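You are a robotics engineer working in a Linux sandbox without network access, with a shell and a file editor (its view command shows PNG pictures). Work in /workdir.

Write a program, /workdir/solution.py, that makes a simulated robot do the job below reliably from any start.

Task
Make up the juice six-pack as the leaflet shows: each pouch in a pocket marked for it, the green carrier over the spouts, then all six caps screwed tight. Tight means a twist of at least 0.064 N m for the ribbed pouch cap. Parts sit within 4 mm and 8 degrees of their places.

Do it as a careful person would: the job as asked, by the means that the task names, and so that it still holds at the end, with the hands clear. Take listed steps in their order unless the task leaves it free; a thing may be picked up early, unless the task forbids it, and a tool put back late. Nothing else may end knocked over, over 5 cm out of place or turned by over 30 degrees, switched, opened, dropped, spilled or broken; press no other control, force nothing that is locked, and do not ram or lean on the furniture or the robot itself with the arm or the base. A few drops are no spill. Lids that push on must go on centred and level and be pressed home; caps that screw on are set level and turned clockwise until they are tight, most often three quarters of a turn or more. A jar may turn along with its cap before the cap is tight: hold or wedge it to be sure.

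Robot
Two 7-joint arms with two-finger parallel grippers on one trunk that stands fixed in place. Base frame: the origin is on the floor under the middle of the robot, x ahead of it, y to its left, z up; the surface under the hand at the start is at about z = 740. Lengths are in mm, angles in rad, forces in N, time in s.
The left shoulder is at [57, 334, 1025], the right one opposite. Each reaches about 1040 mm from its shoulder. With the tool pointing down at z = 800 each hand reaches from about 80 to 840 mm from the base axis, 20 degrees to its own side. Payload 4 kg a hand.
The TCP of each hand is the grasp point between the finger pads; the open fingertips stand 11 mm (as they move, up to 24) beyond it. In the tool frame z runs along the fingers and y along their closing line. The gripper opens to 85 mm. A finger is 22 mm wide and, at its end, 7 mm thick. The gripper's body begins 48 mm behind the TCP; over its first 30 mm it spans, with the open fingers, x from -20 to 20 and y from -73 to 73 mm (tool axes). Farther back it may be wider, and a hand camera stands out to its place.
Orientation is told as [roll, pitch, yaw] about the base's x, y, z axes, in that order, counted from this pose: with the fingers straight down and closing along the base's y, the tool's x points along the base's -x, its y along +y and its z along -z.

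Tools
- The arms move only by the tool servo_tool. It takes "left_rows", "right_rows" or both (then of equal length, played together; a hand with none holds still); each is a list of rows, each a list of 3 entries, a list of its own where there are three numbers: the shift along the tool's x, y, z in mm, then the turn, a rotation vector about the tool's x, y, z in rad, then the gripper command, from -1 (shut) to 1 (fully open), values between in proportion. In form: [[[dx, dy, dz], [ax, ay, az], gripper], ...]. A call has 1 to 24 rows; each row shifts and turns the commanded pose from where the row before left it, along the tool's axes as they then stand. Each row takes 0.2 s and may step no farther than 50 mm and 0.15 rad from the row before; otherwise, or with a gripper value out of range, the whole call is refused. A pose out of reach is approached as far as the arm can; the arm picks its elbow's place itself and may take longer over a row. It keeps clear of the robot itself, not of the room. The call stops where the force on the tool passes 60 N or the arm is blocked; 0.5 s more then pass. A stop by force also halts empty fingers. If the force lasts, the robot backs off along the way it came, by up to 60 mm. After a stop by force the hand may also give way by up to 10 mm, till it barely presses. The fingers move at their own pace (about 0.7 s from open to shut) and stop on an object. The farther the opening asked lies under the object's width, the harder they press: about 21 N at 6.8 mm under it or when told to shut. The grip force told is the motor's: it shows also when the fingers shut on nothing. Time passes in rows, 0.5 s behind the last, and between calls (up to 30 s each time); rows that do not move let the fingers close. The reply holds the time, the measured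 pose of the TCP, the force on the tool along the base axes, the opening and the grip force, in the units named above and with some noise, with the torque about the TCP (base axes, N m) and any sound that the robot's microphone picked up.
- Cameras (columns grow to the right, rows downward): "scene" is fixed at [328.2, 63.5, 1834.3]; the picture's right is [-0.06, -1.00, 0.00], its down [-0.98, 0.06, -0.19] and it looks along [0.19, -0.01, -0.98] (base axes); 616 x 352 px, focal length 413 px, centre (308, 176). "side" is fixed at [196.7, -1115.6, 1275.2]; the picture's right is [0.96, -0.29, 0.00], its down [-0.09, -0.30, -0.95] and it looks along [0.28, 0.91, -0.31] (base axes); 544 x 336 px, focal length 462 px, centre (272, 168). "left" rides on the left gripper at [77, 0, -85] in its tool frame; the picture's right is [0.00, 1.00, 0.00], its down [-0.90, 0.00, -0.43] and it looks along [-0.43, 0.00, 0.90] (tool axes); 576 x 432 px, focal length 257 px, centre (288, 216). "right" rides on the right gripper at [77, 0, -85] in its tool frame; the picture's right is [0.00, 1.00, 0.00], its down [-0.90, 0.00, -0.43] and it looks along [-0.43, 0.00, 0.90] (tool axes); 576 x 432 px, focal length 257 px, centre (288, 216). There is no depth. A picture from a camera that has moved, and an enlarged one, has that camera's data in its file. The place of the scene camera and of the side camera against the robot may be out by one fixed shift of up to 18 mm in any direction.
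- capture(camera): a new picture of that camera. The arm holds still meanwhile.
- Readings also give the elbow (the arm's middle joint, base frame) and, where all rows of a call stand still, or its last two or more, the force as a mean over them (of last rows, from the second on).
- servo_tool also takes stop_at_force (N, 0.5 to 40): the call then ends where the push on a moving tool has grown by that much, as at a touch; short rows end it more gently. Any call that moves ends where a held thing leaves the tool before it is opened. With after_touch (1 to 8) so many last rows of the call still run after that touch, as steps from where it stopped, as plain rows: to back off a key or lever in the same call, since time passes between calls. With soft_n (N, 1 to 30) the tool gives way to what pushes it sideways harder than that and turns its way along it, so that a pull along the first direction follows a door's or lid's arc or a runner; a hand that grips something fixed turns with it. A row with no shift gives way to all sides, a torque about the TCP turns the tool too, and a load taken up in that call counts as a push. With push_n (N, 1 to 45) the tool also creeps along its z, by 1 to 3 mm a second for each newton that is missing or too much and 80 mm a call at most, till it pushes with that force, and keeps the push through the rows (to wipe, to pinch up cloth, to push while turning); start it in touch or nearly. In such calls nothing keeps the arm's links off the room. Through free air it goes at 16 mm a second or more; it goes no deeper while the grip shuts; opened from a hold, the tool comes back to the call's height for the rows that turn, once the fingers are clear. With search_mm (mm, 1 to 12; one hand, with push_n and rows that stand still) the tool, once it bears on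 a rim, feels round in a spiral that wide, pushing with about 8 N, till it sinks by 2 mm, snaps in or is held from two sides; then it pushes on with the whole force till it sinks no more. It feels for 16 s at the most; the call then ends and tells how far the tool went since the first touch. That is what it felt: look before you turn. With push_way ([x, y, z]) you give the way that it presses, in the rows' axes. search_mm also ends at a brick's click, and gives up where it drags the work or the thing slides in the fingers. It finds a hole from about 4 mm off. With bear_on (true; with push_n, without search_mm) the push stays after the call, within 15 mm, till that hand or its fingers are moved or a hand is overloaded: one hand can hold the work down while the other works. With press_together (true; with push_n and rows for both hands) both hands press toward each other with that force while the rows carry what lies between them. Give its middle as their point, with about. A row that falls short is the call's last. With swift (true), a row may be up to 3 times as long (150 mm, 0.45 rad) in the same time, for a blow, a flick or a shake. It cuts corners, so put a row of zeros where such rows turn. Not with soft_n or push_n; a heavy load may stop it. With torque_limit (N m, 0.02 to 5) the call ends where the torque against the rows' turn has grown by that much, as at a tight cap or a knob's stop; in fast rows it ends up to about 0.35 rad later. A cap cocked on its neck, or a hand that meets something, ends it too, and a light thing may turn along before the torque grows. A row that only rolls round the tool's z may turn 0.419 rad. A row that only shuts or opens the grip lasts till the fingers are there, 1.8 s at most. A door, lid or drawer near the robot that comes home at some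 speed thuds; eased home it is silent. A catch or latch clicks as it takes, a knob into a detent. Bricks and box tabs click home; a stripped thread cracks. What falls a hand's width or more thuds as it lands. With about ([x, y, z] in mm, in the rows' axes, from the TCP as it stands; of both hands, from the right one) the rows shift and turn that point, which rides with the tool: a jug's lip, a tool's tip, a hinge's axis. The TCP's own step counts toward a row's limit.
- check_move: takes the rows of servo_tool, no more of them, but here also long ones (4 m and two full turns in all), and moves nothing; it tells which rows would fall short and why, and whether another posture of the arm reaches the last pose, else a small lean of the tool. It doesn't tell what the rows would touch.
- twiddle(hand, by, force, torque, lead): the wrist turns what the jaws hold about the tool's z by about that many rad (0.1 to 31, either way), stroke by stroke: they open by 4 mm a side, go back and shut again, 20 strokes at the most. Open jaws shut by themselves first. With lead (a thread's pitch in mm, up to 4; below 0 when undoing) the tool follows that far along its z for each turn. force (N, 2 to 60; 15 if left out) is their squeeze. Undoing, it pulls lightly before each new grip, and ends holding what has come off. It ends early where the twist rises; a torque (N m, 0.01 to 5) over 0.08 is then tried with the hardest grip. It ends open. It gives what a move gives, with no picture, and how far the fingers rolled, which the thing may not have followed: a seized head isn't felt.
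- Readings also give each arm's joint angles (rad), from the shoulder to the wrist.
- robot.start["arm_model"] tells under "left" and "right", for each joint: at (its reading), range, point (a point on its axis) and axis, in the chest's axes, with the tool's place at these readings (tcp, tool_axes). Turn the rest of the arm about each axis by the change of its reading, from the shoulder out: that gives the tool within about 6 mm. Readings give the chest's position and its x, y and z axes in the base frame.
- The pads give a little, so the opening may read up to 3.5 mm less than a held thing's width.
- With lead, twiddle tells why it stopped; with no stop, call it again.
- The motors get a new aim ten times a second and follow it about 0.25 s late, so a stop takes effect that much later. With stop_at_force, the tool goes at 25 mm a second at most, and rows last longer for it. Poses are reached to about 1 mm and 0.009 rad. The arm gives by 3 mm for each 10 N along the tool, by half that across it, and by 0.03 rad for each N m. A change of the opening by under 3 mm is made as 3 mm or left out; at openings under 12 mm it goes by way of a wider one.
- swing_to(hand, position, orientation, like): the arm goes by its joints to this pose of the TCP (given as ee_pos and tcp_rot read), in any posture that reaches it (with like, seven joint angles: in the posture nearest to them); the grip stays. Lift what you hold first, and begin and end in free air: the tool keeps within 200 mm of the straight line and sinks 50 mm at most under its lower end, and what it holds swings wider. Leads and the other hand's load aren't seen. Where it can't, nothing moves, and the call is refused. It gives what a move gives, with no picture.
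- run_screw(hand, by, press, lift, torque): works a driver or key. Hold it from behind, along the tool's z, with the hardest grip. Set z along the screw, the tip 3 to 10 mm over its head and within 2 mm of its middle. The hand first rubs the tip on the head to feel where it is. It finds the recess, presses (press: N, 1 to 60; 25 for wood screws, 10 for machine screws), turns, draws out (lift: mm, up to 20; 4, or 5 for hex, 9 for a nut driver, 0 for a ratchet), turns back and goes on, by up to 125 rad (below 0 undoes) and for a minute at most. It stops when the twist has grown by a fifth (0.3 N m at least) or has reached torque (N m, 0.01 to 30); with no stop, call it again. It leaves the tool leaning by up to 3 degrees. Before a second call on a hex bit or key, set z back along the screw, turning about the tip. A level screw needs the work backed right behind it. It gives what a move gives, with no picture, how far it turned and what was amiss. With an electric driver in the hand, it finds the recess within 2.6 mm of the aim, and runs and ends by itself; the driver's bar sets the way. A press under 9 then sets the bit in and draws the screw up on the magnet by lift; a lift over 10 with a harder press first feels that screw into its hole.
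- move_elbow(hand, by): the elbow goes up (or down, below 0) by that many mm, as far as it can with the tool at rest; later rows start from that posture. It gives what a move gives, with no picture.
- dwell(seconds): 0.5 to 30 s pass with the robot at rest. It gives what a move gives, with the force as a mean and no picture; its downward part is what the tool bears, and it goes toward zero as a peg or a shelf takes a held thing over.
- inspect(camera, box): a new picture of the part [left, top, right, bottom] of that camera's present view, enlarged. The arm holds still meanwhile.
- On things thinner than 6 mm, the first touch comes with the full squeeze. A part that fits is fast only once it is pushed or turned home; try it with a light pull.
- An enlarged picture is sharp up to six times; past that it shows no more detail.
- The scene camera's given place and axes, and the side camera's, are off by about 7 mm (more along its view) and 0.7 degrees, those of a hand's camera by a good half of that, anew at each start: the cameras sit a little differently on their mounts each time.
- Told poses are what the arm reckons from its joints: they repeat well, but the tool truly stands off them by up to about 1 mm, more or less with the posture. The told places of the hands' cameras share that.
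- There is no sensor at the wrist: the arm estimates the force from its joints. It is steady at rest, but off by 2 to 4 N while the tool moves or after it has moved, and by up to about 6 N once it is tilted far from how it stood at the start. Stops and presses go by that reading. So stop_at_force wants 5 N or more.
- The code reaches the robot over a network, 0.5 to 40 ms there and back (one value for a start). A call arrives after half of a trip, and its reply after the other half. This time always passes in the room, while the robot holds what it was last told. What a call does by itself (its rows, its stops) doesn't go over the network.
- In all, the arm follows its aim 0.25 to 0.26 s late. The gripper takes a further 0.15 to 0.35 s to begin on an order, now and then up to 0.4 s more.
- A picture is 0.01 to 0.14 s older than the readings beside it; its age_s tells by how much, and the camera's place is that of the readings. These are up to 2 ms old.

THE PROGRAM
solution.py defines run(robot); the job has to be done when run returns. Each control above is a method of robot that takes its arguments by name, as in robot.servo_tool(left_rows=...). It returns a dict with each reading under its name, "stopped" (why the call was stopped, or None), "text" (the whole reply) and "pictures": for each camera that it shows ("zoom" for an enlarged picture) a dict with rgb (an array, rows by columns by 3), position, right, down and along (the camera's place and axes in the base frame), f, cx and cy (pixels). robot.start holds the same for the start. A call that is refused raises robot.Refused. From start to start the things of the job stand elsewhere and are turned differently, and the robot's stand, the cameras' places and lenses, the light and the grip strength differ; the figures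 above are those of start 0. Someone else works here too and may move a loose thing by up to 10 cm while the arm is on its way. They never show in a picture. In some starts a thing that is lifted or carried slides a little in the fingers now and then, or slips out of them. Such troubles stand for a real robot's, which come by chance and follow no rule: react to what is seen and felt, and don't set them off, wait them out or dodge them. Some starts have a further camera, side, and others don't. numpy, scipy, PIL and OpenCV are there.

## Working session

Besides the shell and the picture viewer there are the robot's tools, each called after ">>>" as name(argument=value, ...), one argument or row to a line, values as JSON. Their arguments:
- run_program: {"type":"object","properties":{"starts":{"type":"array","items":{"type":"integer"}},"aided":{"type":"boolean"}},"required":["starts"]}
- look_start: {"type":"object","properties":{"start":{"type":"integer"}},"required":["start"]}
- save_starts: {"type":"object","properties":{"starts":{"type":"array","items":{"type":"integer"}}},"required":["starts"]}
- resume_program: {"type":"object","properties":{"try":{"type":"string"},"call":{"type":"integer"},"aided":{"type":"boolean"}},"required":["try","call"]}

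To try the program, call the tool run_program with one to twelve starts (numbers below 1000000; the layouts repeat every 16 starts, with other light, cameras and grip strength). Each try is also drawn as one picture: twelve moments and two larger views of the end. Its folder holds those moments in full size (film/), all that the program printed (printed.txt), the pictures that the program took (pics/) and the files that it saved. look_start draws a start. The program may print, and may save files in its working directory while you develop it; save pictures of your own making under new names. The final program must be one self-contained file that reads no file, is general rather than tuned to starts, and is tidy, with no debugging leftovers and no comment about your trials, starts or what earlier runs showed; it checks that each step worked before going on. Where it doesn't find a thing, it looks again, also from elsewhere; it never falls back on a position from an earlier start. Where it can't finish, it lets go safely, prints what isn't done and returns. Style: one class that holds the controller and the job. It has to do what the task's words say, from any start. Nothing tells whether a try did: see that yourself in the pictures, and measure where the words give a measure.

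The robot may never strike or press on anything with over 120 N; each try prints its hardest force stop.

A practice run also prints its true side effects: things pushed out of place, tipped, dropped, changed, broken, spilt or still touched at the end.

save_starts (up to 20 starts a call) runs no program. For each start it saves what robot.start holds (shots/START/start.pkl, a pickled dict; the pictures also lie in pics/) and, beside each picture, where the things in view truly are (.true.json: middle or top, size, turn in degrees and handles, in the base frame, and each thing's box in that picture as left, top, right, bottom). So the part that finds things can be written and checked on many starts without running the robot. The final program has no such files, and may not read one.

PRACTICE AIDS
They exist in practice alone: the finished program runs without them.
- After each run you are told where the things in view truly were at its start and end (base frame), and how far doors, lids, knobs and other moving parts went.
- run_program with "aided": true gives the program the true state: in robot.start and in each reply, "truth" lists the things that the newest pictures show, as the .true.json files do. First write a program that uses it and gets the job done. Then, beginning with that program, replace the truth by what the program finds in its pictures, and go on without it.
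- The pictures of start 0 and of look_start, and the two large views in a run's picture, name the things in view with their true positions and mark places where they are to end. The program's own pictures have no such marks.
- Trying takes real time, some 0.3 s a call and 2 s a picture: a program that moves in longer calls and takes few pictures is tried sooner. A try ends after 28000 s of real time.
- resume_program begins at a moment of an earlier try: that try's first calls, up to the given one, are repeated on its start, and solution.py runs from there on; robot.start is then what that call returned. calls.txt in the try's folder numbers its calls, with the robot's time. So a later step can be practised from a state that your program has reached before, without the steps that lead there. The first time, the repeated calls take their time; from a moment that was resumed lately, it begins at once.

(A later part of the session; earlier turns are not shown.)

```bash
cd /workdir && cat ds.py vt.py ut.py; ls runs | tail -8; cat runs/018_start8/log.txt | cut -c1-220 | head -150
```

```text
import pickle,glob,numpy as np,cv2
from ut import sheet
RUNS=sorted(glob.glob('runs/01[456]_*'))
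def shots(run,tag=None,kind=None):
    for f in sorted(glob.glob(run+'/sh/[0-9]*.pkl')):
        s=pickle.load(open(f,'rb')); s['n']=int(f[-7:-4]); s['run']=run
        if 'png' in s['pic']: s['pic']['rgb']=cv2.imdecode(s['pic']['png'],1)
        k=s['thing'] if s['thing'] is not None else s['held']
        s['kind']=s['things'][k][0] if k is not None else None
        if (tag is None or s['tag']==tag) and (kind is None or s['kind'] in kind): yield s
def one(run,n): return next(s for s in shots(run) if s['n']==n)
from ds import *
import os,sys,time
exec(''.join(open('src/'+f).read() for f in ('a_head.py','a_shapes.py','b_ctrl.py','c_see.py','c_survey.py','d_job.py')))
SixPack.note=lambda self,*a:None
np.set_printoptions(precision=2,suppress=True,linewidth=170)
KINDS={'pouch jig':'jig','pouch carrier':'carrier','ribbed pouch cap':'cap','uncapped kale pouch':'kale','uncapped carrot pouch':'carrot'}
def tpose(t):
    k=KINDS[t['name']]
    return standing(*t['centre'][:2],t['foot_top_z'][0],0 if k=='cap' else np.radians(t['yaw']))
def tthings(s,*kinds): return [tpose(t) for t in s['truth'] if KINDS.get(t['name']) in kinds]
def mk(run):
    S=SixPack(SimpleNamespace(start=pickle.load(open(run+'/sh/start.pkl','rb'))))
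    if os.path.exists(run+'/mount.pkl'): S.mount=pickle.load(open(run+'/mount.pkl','rb'))
    return S
def feed(S,s):
    h=s['hand']; S.robot.capture=lambda camera:{'pictures':{h:s['pic']}}
    S.now={h+'_ee_pos':s['tool'][:3,3],h+'_tcp_rot':Rotation.from_matrix(s['tool'][:3,:3]@np.diag([-1,1,-1])).as_euler('xyz'),h+'_opening':s['opening']}
def view(S,s):
    feed(S,s); v=SixPack.look(S,s['hand']); v.raw=s['pic']['rgb']; return v
def draw(S,v,items,k=2,mask=True):
    im=cv2.resize(v.raw if hasattr(v,'raw') else v.rgb.astype(np.uint8),None,fx=k,fy=k,interpolation=cv2.INTER_CUBIC)
    if mask:
        for c in cv2.findContours(cv2.resize(v.clear,None,fx=k,fy=k,interpolation=cv2.INTER_NEAREST),cv2.RETR_LIST,cv2.CHAIN_APPROX_NONE)[0]: cv2.drawContours(im,[c],-1,(0,255,255),1)
    for shape,pose in items:
        p,n,w,sh=S.nearest_edges(v,shape,pose,S.camera(v),2)
        for q,ww,ss in zip(p,w,sh):
            if ss: cv2.circle(im,tuple(np.round(((q+.5)*k-.5)*16).astype(int).tolist()),12,(0,0,255) if abs(ww)<1 else (255,0,0),-1,cv2.LINE_AA,4)
    return im
def m6(M): return np.r_[M[:3,3],np.degrees(turn_of(M))]
def live(s,S=None):
    S=S or mk(s['run']); S.mount=s['mount']; S.grey=s['grey']; S.things=[found(*t) for t in s['things']]
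    if S.things: S.jig=S.things[0]; S.carrier=next((t for t in S.things if t.kind=='carrier'),None)
    return S,view(S,s)
import cv2,numpy as np,pickle
def sheet(ims,path,cols=2,scale=1,tags=None):
    h=max(i.shape[0] for i in ims); w=max(i.shape[1] for i in ims); out=[]
    for k,im in enumerate(ims):
        if im.ndim==2: im=np.dstack([im]*3)
        im=cv2.copyMakeBorder(np.ascontiguousarray(im).astype(np.uint8),0,h-im.shape[0],0,w-im.shape[1],cv2.BORDER_CONSTANT)
        if scale!=1: im=cv2.resize(im,None,fx=scale,fy=scale,interpolation=cv2.INTER_AREA if scale<1 else cv2.INTER_CUBIC)
        if tags: cv2.putText(im,str(tags[k]),(4,16),0,0.5,(255,255,0),1)
        out.append(im)
    while len(out)%cols: out.append(np.zeros_like(out[0]))
    cv2.imwrite(path,np.vstack([np.hstack(out[i:i+cols]) for i in range(0,len(out),cols)])[...,::-1])
def load(run): return pickle.load(open(f'runs/{run}/shots.pkl','rb'))
from scipy.spatial.transform import Rotation as Rot
from scipy.optimize import least_squares
from scipy import ndimage as ndi
def cam(pic,m=np.zeros(6)):
    A=np.array([pic['right'],pic['down'],pic['along']]).T
    u,_,vt=np.linalg.svd(A); A=u@vt
    return np.array(pic['position'])+A@m[:3], A@Rot.from_rotvec(m[3:6]).as_matrix()
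def proj(pic,P,m=np.zeros(6)):
    c,A=cam(pic,m); q=(np.asarray(P,float)-c)@A
    return q[...,:2]/q[...,2:]*pic['f']+[pic['cx']-.5,pic['cy']-.5]
def back(pic,uv,z,m=np.zeros(6)):
    c,A=cam(pic,m); uv=np.asarray(uv,float)
    d=np.concatenate([(uv-[pic['cx']-.5,pic['cy']-.5])/pic['f'],np.ones(uv.shape[:-1]+(1,))],-1)@A.T
    return c+d*((z-c[2])/d[...,2:])
def rect(pic,c,yaw,z,half,res,m=np.zeros(6)):
    a=np.radians(yaw); ex=np.array([np.cos(a),np.sin(a),0]); ey=np.array([-np.sin(a),np.cos(a),0])
    xs=np.arange(-half[0],half[0]+1e-6,res); ys=np.arange(half[1],-half[1]-1e-6,-res)
    P=np.array([c[0],c[1],z])+xs[None,:,None]*ex+ys[:,None,None]*ey
    uv=proj(pic,P,m).astype(np.float32)
    return cv2.remap(pic['rgb'],uv[...,0],uv[...,1],cv2.INTER_CUBIC)
016_start5
016_start7
016_start8
016_start9
018_start1
018_start13
018_start6
018_start8
  labels 0.8163168 0.029506849674951388 -0.4662516278406932
  pouches [2.14, 2.04, 2.04, 2.04, 2.03, 2.0, 1.2, 1.18, 1.04]
survey 6 36.4 14 650 740.0 [[-0.44, 0.35, -0.33, -0.28, -0.4, -0.04], [-1.2, 5.63, -1.65, -0.49, 0.31, 0.04]]
    jig [0.1, 1.7, 0.0] -0.2 | carrier [0.3, 1.4, 0.5] 0.3 | kale [2.0, 1.0, 0.0] 4.0 | kale [1.5, 1.5, 0.0] 0.0 | carrot [1.5, 1.0, 0.0] 0.0 | carrot [0.0, 0.0, 0.0] 0.0 | carrot [1.0, 0.5, 0.0] 2.0 | kale [0.0, 2.0, 0.
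STEP pocket 1 lacks its kale pouch 36.4
  loc 7 kale [0.54, 0.91] [-1.0, -1.0] err [0.5, 0.5, 0.0] -1.0
  loc 8 kale [0.52, 0.81] [-0.2, -0.2] err [0.3, 0.3, 0.0] -1.0
  take kale right [779.3, -167.7] cost 1.8 lean 30 7.2 26.8
  sight 9 jig [0.45, 1.0] [-1.6, 0.1] -0.1 err [-1.6, 1.8, 0.0] -0.3
  lower 0.0 [1.6, -2.9, 3.8] 
  loc 10 kale [0.51, 0.91] [0.2, -1.5] err [0.3, 0.2, 0.0] -1.3
STEP pocket 2 lacks its kale pouch 68.5
  loc 11 kale [0.65, 1.0] [-0.7, -0.9] err [1.3, 0.1, 0.0] -2.0
  loc 12 kale [0.65, 0.84] [-0.1, 0.4] err [1.2, 0.5, 0.0] -2.0
  take kale right [712.2, -186.5] cost 1.3 lean 20 7.2 27.3
  sight 13 jig [0.64, 0.76] [1.4, 0.1] 0.0 err [-0.2, 1.9, 0.0] -0.3
  lower 0.0 [0.2, -2.2, 2.8] 
  loc 14 kale [0.68, 0.94] [-1.5, -1.7] err [-0.3, 1.3, 0.0] -0.3
STEP pocket 3 lacks its kale pouch 91.8
  loc 15 kale [0.62, 0.88] [1.2, -1.6] err [1.2, 0.4, 0.0] 1.0
  loc 16 kale [0.59, 0.91] [-0.9, -0.3] err [0.3, 0.0, 0.0] 1.0
  take kale right [644.3, -206.0] cost 1.0 lean 15 7.2 26.8
  sight 17 jig [0.83, 0.79] [-0.9, -0.1] -0.1 err [-1.1, 1.9, 0.0] -0.3
  lower 0.0 [0.7, -1.3, 1.8] 
  loc 18 kale [0.66, 0.91] [0.2, -1.0] err [0.2, 1.9, 0.0] -0.3
STEP pocket 4 lacks its carrot pouch 114.1
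  loc 19 carrot [0.65, 0.97] [-0.9, -0.4] err [0.6, 0.6, 0.0] -2.0
  loc 20 carrot [0.62, 1.0] [0.1, -0.6] err [0.6, 0.0, 0.0] -2.0
  take carrot right [746.6, -52.0] cost 1.8 lean 25 7.2 26.8
  sight 21 jig [0.41, 0.86] [0.8, -0.3] 0.1 err [-0.2, 1.5, -0.0] -0.2
  lower 0.0 [3.0, -0.5, 3.1] 
  loc 22 carrot [0.59, 0.97] [0.4, -1.0] err [-0.0, 1.4, -0.0] -0.2
STEP pocket 5 lacks its carrot pouch 137.3
  loc 23 carrot [0.84, 1.0] [-0.7, 0.2] err [0.3, 0.7, 0.0] 0.0
  loc 24 carrot [0.56, 0.88] [-0.5, -0.7] err [-0.2, 0.0, 0.0] 0.0
  take carrot right [678.8, -71.0] cost 0.7 lean 10 7.2 26.8
  sight 25 jig [0.55, 0.82] [-0.6, 0.1] 0.0 err [-0.8, 1.7, -0.0] -0.2
  lower 0.0 [0.4, -1.1, 2.6] 
  loc 26 carrot [0.79, 0.88] [-0.6, 0.4] err [0.1, 2.0, -0.0] -0.2
STEP pocket 6 lacks its carrot pouch 159.6
  loc 27 carrot [0.71, 0.78] [1.4, 0.2] err [1.4, 0.2, 0.0] 0.0
  loc 28 carrot [0.54, 0.94] [-0.6, -0.4] err [0.8, -0.2, 0.0] 0.0
  take carrot right [611.8, -90.2] cost 0.3 lean 0 7.2 26.1
  sight 29 jig [0.31, 0.53] [0.1, -0.3] 0.1 err [-0.7, 1.4, -0.0] -0.1
  lower 0.0 [-0.3, -0.6, 5.4] 
  loc 30 carrot [0.74, 0.88] [-0.8, 1.0] err [-0.2, 2.4, -0.0] -0.1
STEP the carrier is not over the spouts 183.4
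   insp 32 kale 0 0.88 [-1.4, -0.8, 0.4] 0.0 err [0.6, -1.2, 0.4] -1.2
   insp 32 kale 1 0.92 [-1.7, -0.9, 0.9] 0.0 err [0.1, -0.3, 0.9] -0.2
   insp 32 kale 2 0.77 [-0.7, -0.3, 0.7] 0.0 err [0.8, 0.4, 0.7] -0.2
   insp 32 carrot 3 0.88 [0.4, -0.7, -0.1] 0.0 err [0.6, -0.3, -0.1] -0.2
   insp 32 carrot 4 0.92 [-1.1, 0.1, 0.5] 0.0 err [0.8, -0.3, 0.5] -0.2
   insp 32 carrot 5 0.92 [-1.0, 0.5, 0.6] 0.0 err [0.7, 0.2, 0.6] -0.2
  inspect 32 jig [0.83, 0.88] [1.1, -1.8] err [0.4, -0.4, -0.0] -0.2
  loc 33 carrier [0.66, 0.99] [0.1, -1.1] err [0.4, 0.3, 0.5] 0.1
  loc 34 carrier [0.6, 0.9] [-0.4, 0.1] err [0.1, 0.4, 0.5] 0.1
  take carrier left [665.1, 375.4] cost 0.6 lean 0 4.9 24.4
  inhand 35 carrier 0.82 [0.3, -0.2, -1.2] [-0.0, -0.0, 0.1] err [-0.1, -0.0, -0.8] -0.2
  lower 0.0 [-1.2, 1.7, 5.8] 
   insp 37 carrier 0 1.0 [0.3, -0.0, -1.4] 0.3 err [-0.8, 0.1, -0.9] -0.5
   insp 37 kale 0 0.54 [-0.0, 0.7, 0.0] 0.0 err [0.3, -0.4, -0.0] -1.1
   insp 37 kale 1 0.46 [-1.0, 0.6, 0.0] 0.0 err [-1.1, 0.6, -0.0] -0.1
   insp 37 kale 2 0.46 [0.9, 0.6, 0.0] 0.0 err [0.3, 0.7, -0.0] -0.1
   insp 37 carrot 3 0.42 [0.8, -0.7, 0.0] 0.0 err [-0.7, -0.4, -0.0] -0.1
   insp 37 carrot 4 0.46 [-0.0, 0.7, 0.0] 0.0 err [0.0, 0.1, -0.0] -0.1
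   insp 37 carrot 5 0.5 [0.3, 0.8, 0.0] 0.0 err [-0.1, 0.2, -0.0] -0.1
  inspect 37 carrier [0.7, 0.76] [-0.9, -0.1] err [-1.0, 0.2, 0.5] -0.4
STEP the pouch in pocket 1 has no cap 224.8
  loc 38 cap [0.89, 0.94] [1.2, -0.5] err [-0.3, 0.5, 0.5]
  loc 39 cap [0.62, 0.81] [0.3, -0.2] err [0.0, 0.3, 0.5]
  take cap left [611.0, 545.3] cost 0.0 lean 0 27.5 26.5
  inhand 40 cap 0.33 [0.1, 0.0, -0.0] [0.0, 0.0, 0.0] err [0.5, 0.3, -0.9]
  sight 40 carrier [0.46, 0.59] [0.0, 0.6] 0.0 err [-1.0, 0.8, 0.5] -0.4
  lower 0.0 [0.9, -0.3, 5.1] 
  loc 41 cap [0.96, 0.97] [-0.3, -0.8] err [0.0, 0.5, -0.1]
STEP the cap over pocket 1 is not tight 248.6
  loc 42 cap [0.98, 0.94] [-0.4, 0.1] err [-0.4, 0.6, -0.1]
  tw 0.0 0.035 the twist at the wrist ro
   insp 44 carrier 0 1.0 [-0.1, -0.4, -1.0] 0.2 err [0.8, 0.7, -0.5] -0.1
   insp 44 cap 0 0.97 [-1.7, 1.4, 110.3] 0.0 err [-0.1, 0.2, 0.8]
   insp 44 kale 1 0.46 [-0.9, 1.6, 0.0] 0.0 err [0.5, 0.5, -0.0] -0.8
   insp 44 kale 2 0.42 [0.6, 1.4, 0.0] 0.0 err [0.9, 0.5, -0.0] -0.8
   insp 44 carrot 3 0.5 [-0.3, -0.2, 0.0] 0.0 err [0.5, 0.1, -0.0] -0.8
   insp 44 carrot 4 0.54 [-0.9, 1.0, 0.0] 0.0 err [0.8, 0.5, -0.0] -0.8
   insp 44 carrot 5 0.46 [0.3, 1.2, 0.0] 0.0 err [0.9, 0.8, -0.0] -0.8
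  inspect 44 carrier [0.66, 0.75] [1.6, -1.1] err [0.6, 0.7, 0.5] -0.1
STEP the pouch in pocket 2 has no cap 318.1
  loc 45 cap [0.96, 1.0] [0.6, -1.1] err [-0.4, -0.1, 0.5]
  loc 46 cap [0.57, 0.66] [-0.2, 0.1] err [-0.5, 0.0, 0.5]
  take cap left [362.5, 410.0] cost 0.0 lean 0 27.5 26.6
  inhand 47 cap 0.61 [0.3, 0.1, 0.4] [0.0, 0.0, 0.0] err [-0.1, -0.2, 0.3]
  sight 47 carrier [0.42, 0.75] [-0.6, 0.0] -0.0 err [-0.1, 0.8, 0.5] -0.1
  lower 0.0 [-1.3, 2.9, 3.7] 
  loc 48 cap [0.96, 0.94] [0.5, -0.1] err [0.4, 0.4, -0.1]
STEP the cap over pocket 2 is not tight 341.8
  loc 49 cap [0.97, 0.94] [-0.7, 0.4] err [-0.3, 0.9, -0.1]
  tw 0.0 0.035 the twist at the wrist ro
   insp 51 carrier 0 1.0 [0.3, -1.1, -1.1] 0.3 err [-0.1, 0.7, -0.6] -0.2
   insp 51 cap 0 0.86 [-1.7, 1.4, 109.8] 0.0 err [0.2, 0.5, 0.3]
   insp 51 cap 1 0.94 [-1.4, 1.3, 109.7] 0.0 err [0.4, 0.5, 0.2]
   insp 51 kale 2 0.46 [0.6, 1.4, 0.0] 0.0 err [1.2, 0.8, -0.0] -0.8
   insp 51 carrot 3 0.46 [-1.5, -0.5, 0.0] 0.0 err [-0.3, 0.2, -0.0] -0.8
   insp 51 carrot 4 0.46 [-1.2, 0.6, 0.0] 0.0 err [0.8, 0.4, -0.0] -0.8
   insp 51 carrot 5 0.46 [-0.3, 0.4, 0.0] 0.0 err [0.5, 0.4, -0.0] -0.8
  inspect 51 carrier [0.64, 0.69] [0.9, 0.3] err [-0.1, 1.0, 0.5] -0.1
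STEP the pouch in pocket 3 has no cap 411.5
  loc 52 cap [0.97, 1.0] [-0.1, -1.5] err [-0.1, -0.5, 0.5]
  loc 53 cap [0.9, 0.81] [-0.5, -0.0] err [-0.6, -0.5, 0.5]
  take cap left [514.4, 493.5] cost 0.2 lean 0 27.5 26.8
  inhand 54 cap 0.63 [0.2, 0.1, 0.6] [0.0, 0.0, -0.0] err [0.1, 0.7, -0.1]
  sight 54 carrier [0.37, 0.75] [-0.9, 0.4] -0.1 err [-1.0, 1.4, 0.5] -0.2
  lower 0.0 [0.6, 0.6, 6.1] 
  loc 55 cap [0.89, 0.81] [0.1, 0.6] err [0.3, 0.8, -0.1]
STEP the cap over pocket 3 is not tight 435.0
  loc 56 cap [0.97, 0.94] [-0.1, -0.2] err [0.2, 0.6, -0.1]
  tw 0.0 0.035 the twist at the wrist ro
   insp 58 carrier 0 1.0 [0.6, -0.9, -1.2] 0.3 err [0.0, 0.2, -0.7] 0.2
   insp 58 cap 0 0.91 [-1.5, 0.6, 109.6] 0.0 err [0.2, 0.5, 0.1]
   insp 58 cap 1 0.95 [-1.4, 0.5, 109.3] 0.0 err [0.5, 0.6, -0.2]
   insp 58 cap 2 0.88 [0.5, 1.0, 109.0] 0.0 err [0.6, 1.1, -0.5]
   insp 58 carrot 3 0.38 [-1.8, 0.4, 0.0] 0.0 err [-0.9, 1.2, -0.0] -0.4
   insp 58 carrot 4 0.5 [-1.5, 0.7, 0.0] 0.0 err [0.7, 0.6, -0.0] -0.4
   insp 58 carrot 5 0.5 [-0.9, 0.3, 0.0] 0.0 err [0.4, 0.3, -0.0] -0.4
  inspect 58 carrier [0.6, 0.6] [1.0, 0.0] err [0.0, 0.5, 0.5] 0.3
STEP the pouch in pocket 4 has no cap 504.8
  loc 59 cap [0.95, 0.97] [-0.5, -2.3] err [-0.0, -0.3, 0.5]
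  loc 60 cap [0.65, 0.72] [0.0, 0.2] err [-0.0, -0.1, 0.5]
  take cap left [501.0, 441.9] cost 0.0 lean 0 28.1 26.5
  inhand 61 cap 0.47 [-0.1, -0.1, 0.1] [0.0, 0.0, 0.0] err [0.6, 0.1, 0.6]
  sight 61 carrier [0.4, 0.6] [0.4, -0.5] -0.1 err [0.4, -0.0, 0.5] 0.2
  lower 0.0 [-1.0, -3.2, 6.1] 
  loc 62 cap [0.82, 0.94] [0.1, -0.2] err [-0.0, -0.3, -0.1]
STEP the cap over pocket 4 is not tight 527.9
  loc 63 cap [0.97, 0.94] [-0.9, -0.0] err [-1.0, -0.4, -0.1]
  tw 0.0 0.035 the twist at the wrist ro
   insp 65 carrier 0 1.0 [0.8, -0.9, -1.1] 0.2 err [-0.3, 0.6, -0.6] -0.4
   insp 65 cap 0 0.91 [-0.8, 0.5, 109.9] 0.0 err [0.2, 0.1, 0.4]
   insp 65 cap 1 0.94 [-1.3, 0.5, 109.8] 0.0 err [0.3, 0.2, 0.3]
   insp 65 cap 2 0.92 [0.3, 1.0, 109.2] 0.0 err [0.5, 0.8, -0.3]
   insp 65 cap 3 0.94 [-1.3, 0.2, 110.0] 0.0 err [-0.1, 0.0, 0.5]
   insp 65 carrot 4 0.46 [-1.4, 1.0, 0.0] 0.0 err [0.3, -0.1, -0.0] -0.0
   insp 65 carrot 5 0.42 [-1.0, 0.9, 0.0] 0.0 err [0.3, -0.1, -0.0] -0.0
  inspect 65 carrier [0.55, 0.61] [-0.7, -0.2] err [-0.3, 0.8, 0.5] -0.4
STEP the pouch in pocket 5 has no cap 598.0
  loc 66 cap [0.98, 0.97] [1.2, -1.7] err [0.7, 0.8, 0.5]
  loc 67 cap [0.93, 1.0] [-0.1, -0.7] err [0.6, 0.1, 0.5]
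  take cap left [406.6, 104.1] cost 0.9 lean 10 27.5 26.2
  inhand 68 cap 0.5 [0.0, -0.2, -0.0] [0.0, 0.0, -0.0] err [-0.2, 0.1, 0.1]
  sight 68 carrier [0.43, 0.59] [-0.3, -0.0] 0.1 err [-0.6, 0.8, 0.5] -0.3
  lower 0.0 [1.2, -0.4, 5.0] 
```

```bash
cd /workdir && for s in 1 6 8 13; do echo "== $s"; grep -i "sight\|inhand" runs/018_start$s/log.txt | cut -c1-150; done
```

```text
== 1
  inhand 9 cap 0.95 [0.2, -0.1, 0.7] [0.0, 0.0, -0.0] err [-0.1, -1.1, 0.3]
  !SIGHT 13 jig [0.16, 0.28] [0.0, 0.0] 0.0 err [-0.1, 1.1, 0.0] -0.3
  !SIGHT 22 jig [0.17, 0.25] [0.0, 0.0] 0.0 err [-0.1, 1.2, 0.0] -0.3
  !SIGHT 31 jig [0.18, 0.24] [0.0, 0.0] 0.0 err [-0.3, 1.3, -0.0] -0.3
  !SIGHT 40 jig [0.17, 0.24] [0.0, 0.0] 0.0 err [-0.3, 1.2, -0.0] -0.3
  !SIGHT 49 jig [0.18, 0.23] [0.0, 0.0] 0.0 err [-0.3, 1.4, 0.0] -0.2
== 6
  sight 9 jig [0.44, 0.89] [1.3, 0.2] 0.1 err [0.5, 0.6, 0.0] 0.3
  sight 13 jig [0.65, 1.0] [-0.2, 0.0] -0.1 err [0.3, 0.6, 0.0] 0.2
  sight 17 jig [0.82, 0.89] [0.0, -0.0] 0.0 err [0.3, 0.6, 0.0] 0.3
  sight 21 jig [0.42, 0.71] [-0.3, -0.3] -0.0 err [0.0, 0.3, 0.0] 0.2
  sight 25 jig [0.56, 0.79] [0.3, 0.6] -0.0 err [0.3, 0.9, 0.0] 0.2
  sight 29 jig [0.45, 0.67] [-0.5, -0.5] 0.2 err [-0.1, 0.4, 0.0] 0.4
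  inhand 35 carrier 0.83 [0.1, -0.8, -2.6] [-0.2, 0.2, -0.0] err [-0.5, -0.3, -2.5] 0.2
  inhand 40 cap 0.5 [-0.1, -0.2, -0.0] [0.0, 0.0, 0.0] err [0.5, -1.4, -0.5]
  sight 40 carrier [0.43, 0.54] [0.3, 1.7] -0.1 err [-0.8, 0.8, 0.5] 0.2
  inhand 47 cap 0.95 [-0.6, -0.1, -0.7] [0.0, 0.0, 0.0] err [-0.6, -0.5, -1.6]
  !SIGHT 47 carrier [0.17, 0.42] [0.0, 0.0] 0.0 err [-0.3, -1.0, 0.5] 0.4
  inhand 63 cap 0.95 [-0.4, -0.2, -1.0] [0.0, 0.0, -0.0] err [-0.6, -1.0, -0.8]
  !SIGHT 63 carrier [0.16, 0.4] [0.0, 0.0] 0.0 err [0.1, 0.1, 0.5] 0.4
  inhand 72 cap 0.4 [-0.5, 0.1, 0.6] [0.0, 0.0, 0.0] err [0.5, 0.6, 0.7]
  sight 72 carrier [0.4, 0.64] [-0.5, 0.4] -0.1 err [-0.3, 0.4, 0.5] 0.4
  inhand 79 cap 0.6 [0.3, 0.2, -0.5] [0.0, 0.0, -0.0] err [-0.4, 0.1, -0.4]
  sight 79 carrier [0.31, 0.58] [-0.3, -0.3] -0.0 err [-0.5, 0.0, 0.5] -0.2
  inhand 86 cap 0.35 [-0.7, 0.0, 0.8] [0.0, 0.0, 0.0] err [0.7, 0.7, 0.4]
  sight 86 carrier [0.41, 0.49] [0.2, -0.3] -0.3 err [-0.1, 0.1, 0.5] -0.1
  inhand 93 cap 0.5 [-0.1, 0.1, 0.1] [0.0, 0.0, -0.0] err [-0.8, 0.9, -0.1]
  sight 93 carrier [0.35, 0.42] [-0.1, -0.3] 0.1 err [-0.3, 0.5, 0.5] -0.2
  inhand 100 cap 0.44 [0.3, -0.2, -0.3] [0.0, 0.0, 0.0] err [-0.2, -0.9, -0.9]
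  !SIGHT 100 carrier [0.32, 0.36] [0.0, 0.0] 0.0 err [-0.8, 0.7, 0.5] -0.2
  inhand 109 cap 0.44 [0.3, -0.2, -0.4] [0.0, 0.0, -0.0] err [-0.0, -1.5, -1.1]
  !SIGHT 109 carrier [0.33, 0.36] [0.0, 0.0] 0.0 err [-0.4, 0.3, 0.5] 0.0
  inhand 118 cap 0.47 [0.2, -0.2, -0.3] [0.0, 0.0, 0.0] err [0.6, -1.8, -0.6]
  !SIGHT 118 carrier [0.34, 0.39] [0.0, 0.0] 0.0 err [-0.1, -0.1, 0.5] -0.3
  inhand 127 cap 0.42 [0.7, -0.2, -0.9] [0.0, 0.0, 0.0] err [-0.4, -1.7, -0.4]
  !SIGHT 127 carrier [0.32, 0.37] [0.0, 0.0] 0.0 err [-0.1, 0.3, 0.5] -0.0
  inhand 136 cap 0.44 [-0.1, -0.2, 0.1] [0.0, 0.0, 0.0] err [0.0, -1.3, -0.2]
  !SIGHT 136 carrier [0.33, 0.36] [0.0, 0.0] 0.0 err [-0.4, -0.0, 0.5] -0.1
== 8
  sight 9 jig [0.45, 1.0] [-1.6, 0.1] -0.1 err [-1.6, 1.8, 0.0] -0.3
  sight 13 jig [0.64, 0.76] [1.4, 0.1] 0.0 err [-0.2, 1.9, 0.0] -0.3
  sight 17 jig [0.83, 0.79] [-0.9, -0.1] -0.1 err [-1.1, 1.9, 0.0] -0.3
  sight 21 jig [0.41, 0.86] [0.8, -0.3] 0.1 err [-0.2, 1.5, -0.0] -0.2
  sight 25 jig [0.55, 0.82] [-0.6, 0.1] 0.0 err [-0.8, 1.7, -0.0] -0.2
  sight 29 jig [0.31, 0.53] [0.1, -0.3] 0.1 err [-0.7, 1.4, -0.0] -0.1
  inhand 35 carrier 0.82 [0.3, -0.2, -1.2] [-0.0, -0.0, 0.1] err [-0.1, -0.0, -0.8] -0.2
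  inhand 40 cap 0.33 [0.1, 0.0, -0.0] [0.0, 0.0, 0.0] err [0.5, 0.3, -0.9]
  sight 40 carrier [0.46, 0.59] [0.0, 0.6] 0.0 err [-1.0, 0.8, 0.5] -0.4
  inhand 47 cap 0.61 [0.3, 0.1, 0.4] [0.0, 0.0, 0.0] err [-0.1, -0.2, 0.3]
  sight 47 carrier [0.42, 0.75] [-0.6, 0.0] -0.0 err [-0.1, 0.8, 0.5] -0.1
  inhand 54 cap 0.63 [0.2, 0.1, 0.6] [0.0, 0.0, -0.0] err [0.1, 0.7, -0.1]
  sight 54 carrier [0.37, 0.75] [-0.9, 0.4] -0.1 err [-1.0, 1.4, 0.5] -0.2
  inhand 61 cap 0.47 [-0.1, -0.1, 0.1] [0.0, 0.0, 0.0] err [0.6, 0.1, 0.6]
  sight 61 carrier [0.4, 0.6] [0.4, -0.5] -0.1 err [0.4, -0.0, 0.5] 0.2
  inhand 68 cap 0.5 [0.0, -0.2, -0.0] [0.0, 0.0, -0.0] err [-0.2, 0.1, 0.1]
  sight 68 carrier [0.43, 0.59] [-0.3, -0.0] 0.1 err [-0.6, 0.8, 0.5] -0.3
  inhand 75 cap 0.44 [-0.3, 0.0, 0.3] [0.0, 0.0, -0.0] err [0.4, -0.7, 0.3]
  sight 75 carrier [0.33, 0.57] [0.3, 0.3] -0.1 err [0.3, 1.4, 0.5] 0.5
== 13
  sight 9 jig [0.66, 0.73] [0.4, 0.5] -0.0 err [1.0, 0.2, 0.0] -0.5
  sight 13 jig [0.76, 0.72] [0.7, 0.2] -0.0 err [1.7, 0.4, 0.0] -0.5
  sight 17 jig [0.51, 0.55] [-1.5, -0.8] -0.0 err [0.2, -0.4, 0.0] -0.5
  sight 21 jig [0.41, 0.95] [0.2, 1.0] -0.0 err [0.4, 0.5, 0.0] -0.6
  sight 25 jig [0.52, 0.9] [0.8, -0.0] 0.0 err [1.2, 0.5, 0.0] -0.5
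  sight 29 jig [0.61, 0.8] [0.0, 0.2] 0.1 err [1.3, 0.7, 0.0] -0.4
  inhand 35 carrier 0.87 [-0.2, -0.5, -0.2] [-0.3, -0.2, -0.0] err [0.0, -0.3, 0.3] -0.2 TILT 4
  inhand 40 cap 0.9 [-0.0, -0.0, 0.1] [0.0, 0.0, -0.0] err [-0.3, -0.8, -0.5]
  sight 40 carrier [0.41, 0.8] [-0.5, 0.1] -0.1 err [0.6, -0.6, 0.5] -0.5
  inhand 47 cap 1.0 [-0.3, 0.0, -0.8] [0.0, 0.0, 0.0] err [-0.3, 0.2, -0.2]
  sight 47 carrier [0.29, 0.75] [-0.0, 0.7] -0.0 err [0.5, -0.0, 0.5] -0.6
  inhand 54 cap 1.0 [0.1, -0.4, -0.2] [0.0, 0.0, -0.0] err [-0.1, 0.0, -0.6]
  !SIGHT 54 carrier [0.18, 0.66] [0.0, 0.0] 0.0 err [0.5, -0.2, 0.5] -0.1
  inhand 63 cap 0.53 [-0.5, 0.1, -0.4] [0.0, 0.0, -0.0] err [0.1, 0.8, -0.0]
  sight 63 carrier [0.51, 0.7] [-0.3, 0.8] -0.0 err [0.3, 0.6, 0.5] -0.2
  inhand 70 cap 0.44 [0.2, -0.1, -0.2] [0.0, 0.0, 0.0] err [0.4, -1.0, -0.7]
  sight 70 carrier [0.38, 0.71] [-0.3, -0.7] 0.0 err [0.2, -0.7, 0.5] 0.0
  inhand 77 cap 0.47 [0.4, -0.2, -0.5] [0.0, 0.0, 0.0] err [0.3, -0.5, -0.3]
  sight 77 carrier [0.35, 0.51] [-0.3, 0.3] 0.2 err [0.5, 0.1, 0.5] 0.3
  inhand 84 cap 0.47 [-0.2, -0.2, 0.2] [0.0, 0.0, 0.0] err [0.5, -0.6, 0.4]
  sight 84 carrier [0.34, 0.45] [0.1, 0.1] 0.0 err [-0.0, -0.5, 0.5] -0.5
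```

```bash
cd /workdir && nproc; for s in 6 8 13; do echo "== $s"; grep "insp .* \(carrier\|cap\) " runs/018_start$s/log.txt | awk '{n=$2; if(n!=p){printf "\n%s:",n; p=n}; gsub(/[\[\],]/,""); printf " %s(%s,%s)", ($3=="carrier"?"C":"c"$4), $8, $5}'; echo; done; grep -h "kale . .*\|carrot . " runs/018_start13/log.txt | grep insp | awk '{print $5}' | tr '\n' ' '
```

```text
2
== 6

37: C(-2.1,1.0)
44: C(-2.1,1.0) c2(109.6,0.97)
76: C(-0.8,1.0) c2(111.1,0.97) c5(111.4,0.94)
83: C(-1.0,1.0) c1(110.2,0.92) c2(110.5,0.91) c5(111.2,0.91)
90: C(-1.1,1.0) c1(110.4,0.94) c2(110.4,0.84) c4(111.0,0.91) c5(110.9,0.89)
97: C(-1.4,1.0) c0(109.0,0.92) c1(109.7,0.86) c2(109.9,0.83) c4(110.4,0.83) c5(110.4,0.77)
== 8

37: C(-1.4,1.0)
44: C(-1.0,1.0) c0(110.3,0.97)
51: C(-1.1,1.0) c0(109.8,0.86) c1(109.7,0.94)
58: C(-1.2,1.0) c0(109.6,0.91) c1(109.3,0.95) c2(109.0,0.88)
65: C(-1.1,1.0) c0(109.9,0.91) c1(109.8,0.94) c2(109.2,0.92) c3(110.0,0.94)
72: C(-1.1,1.0) c0(109.8,0.89) c1(109.6,0.97) c2(108.8,0.83) c3(109.9,0.91) c4(110.0,0.86)
79: C(-1.5,1.0) c0(109.7,0.94) c1(109.5,0.98) c2(109.1,0.94) c3(109.8,0.98) c4(109.8,0.91) c5(109.4,1.0)
== 13

37: C(0.1,1.0)
44: C(0.3,1.0) c5(111.0,0.98)
51: C(0.0,1.0) c4(110.3,1.0) c5(110.6,0.98)
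67: C(0.0,1.0) c3(108.9,0.95) c4(109.2,0.97) c5(109.7,0.95)
74: C(-0.3,1.0) c2(109.5,1.0) c3(109.0,0.97) c4(109.5,0.98) c5(109.5,1.0)
81: C(-0.0,1.0) c1(110.4,0.97) c2(110.1,0.98) c3(110.6,0.98) c4(110.6,1.0) c5(110.1,1.0)
88: C(0.1,1.0) c0(110.3,1.0) c1(110.4,0.97) c2(110.5,0.98) c3(110.2,0.98) c4(110.5,1.0) c5(110.4,0.98)
0.89 0.97 0.89 0.86 0.88 0.92 0.62 0.79 0.67 0.62 0.67 0.71 0.62 0.83 0.67 0.71 0.79 0.71 1.0 0.88 0.67 0.0 0.58 0.83 0.62 0.79 0.62 
```

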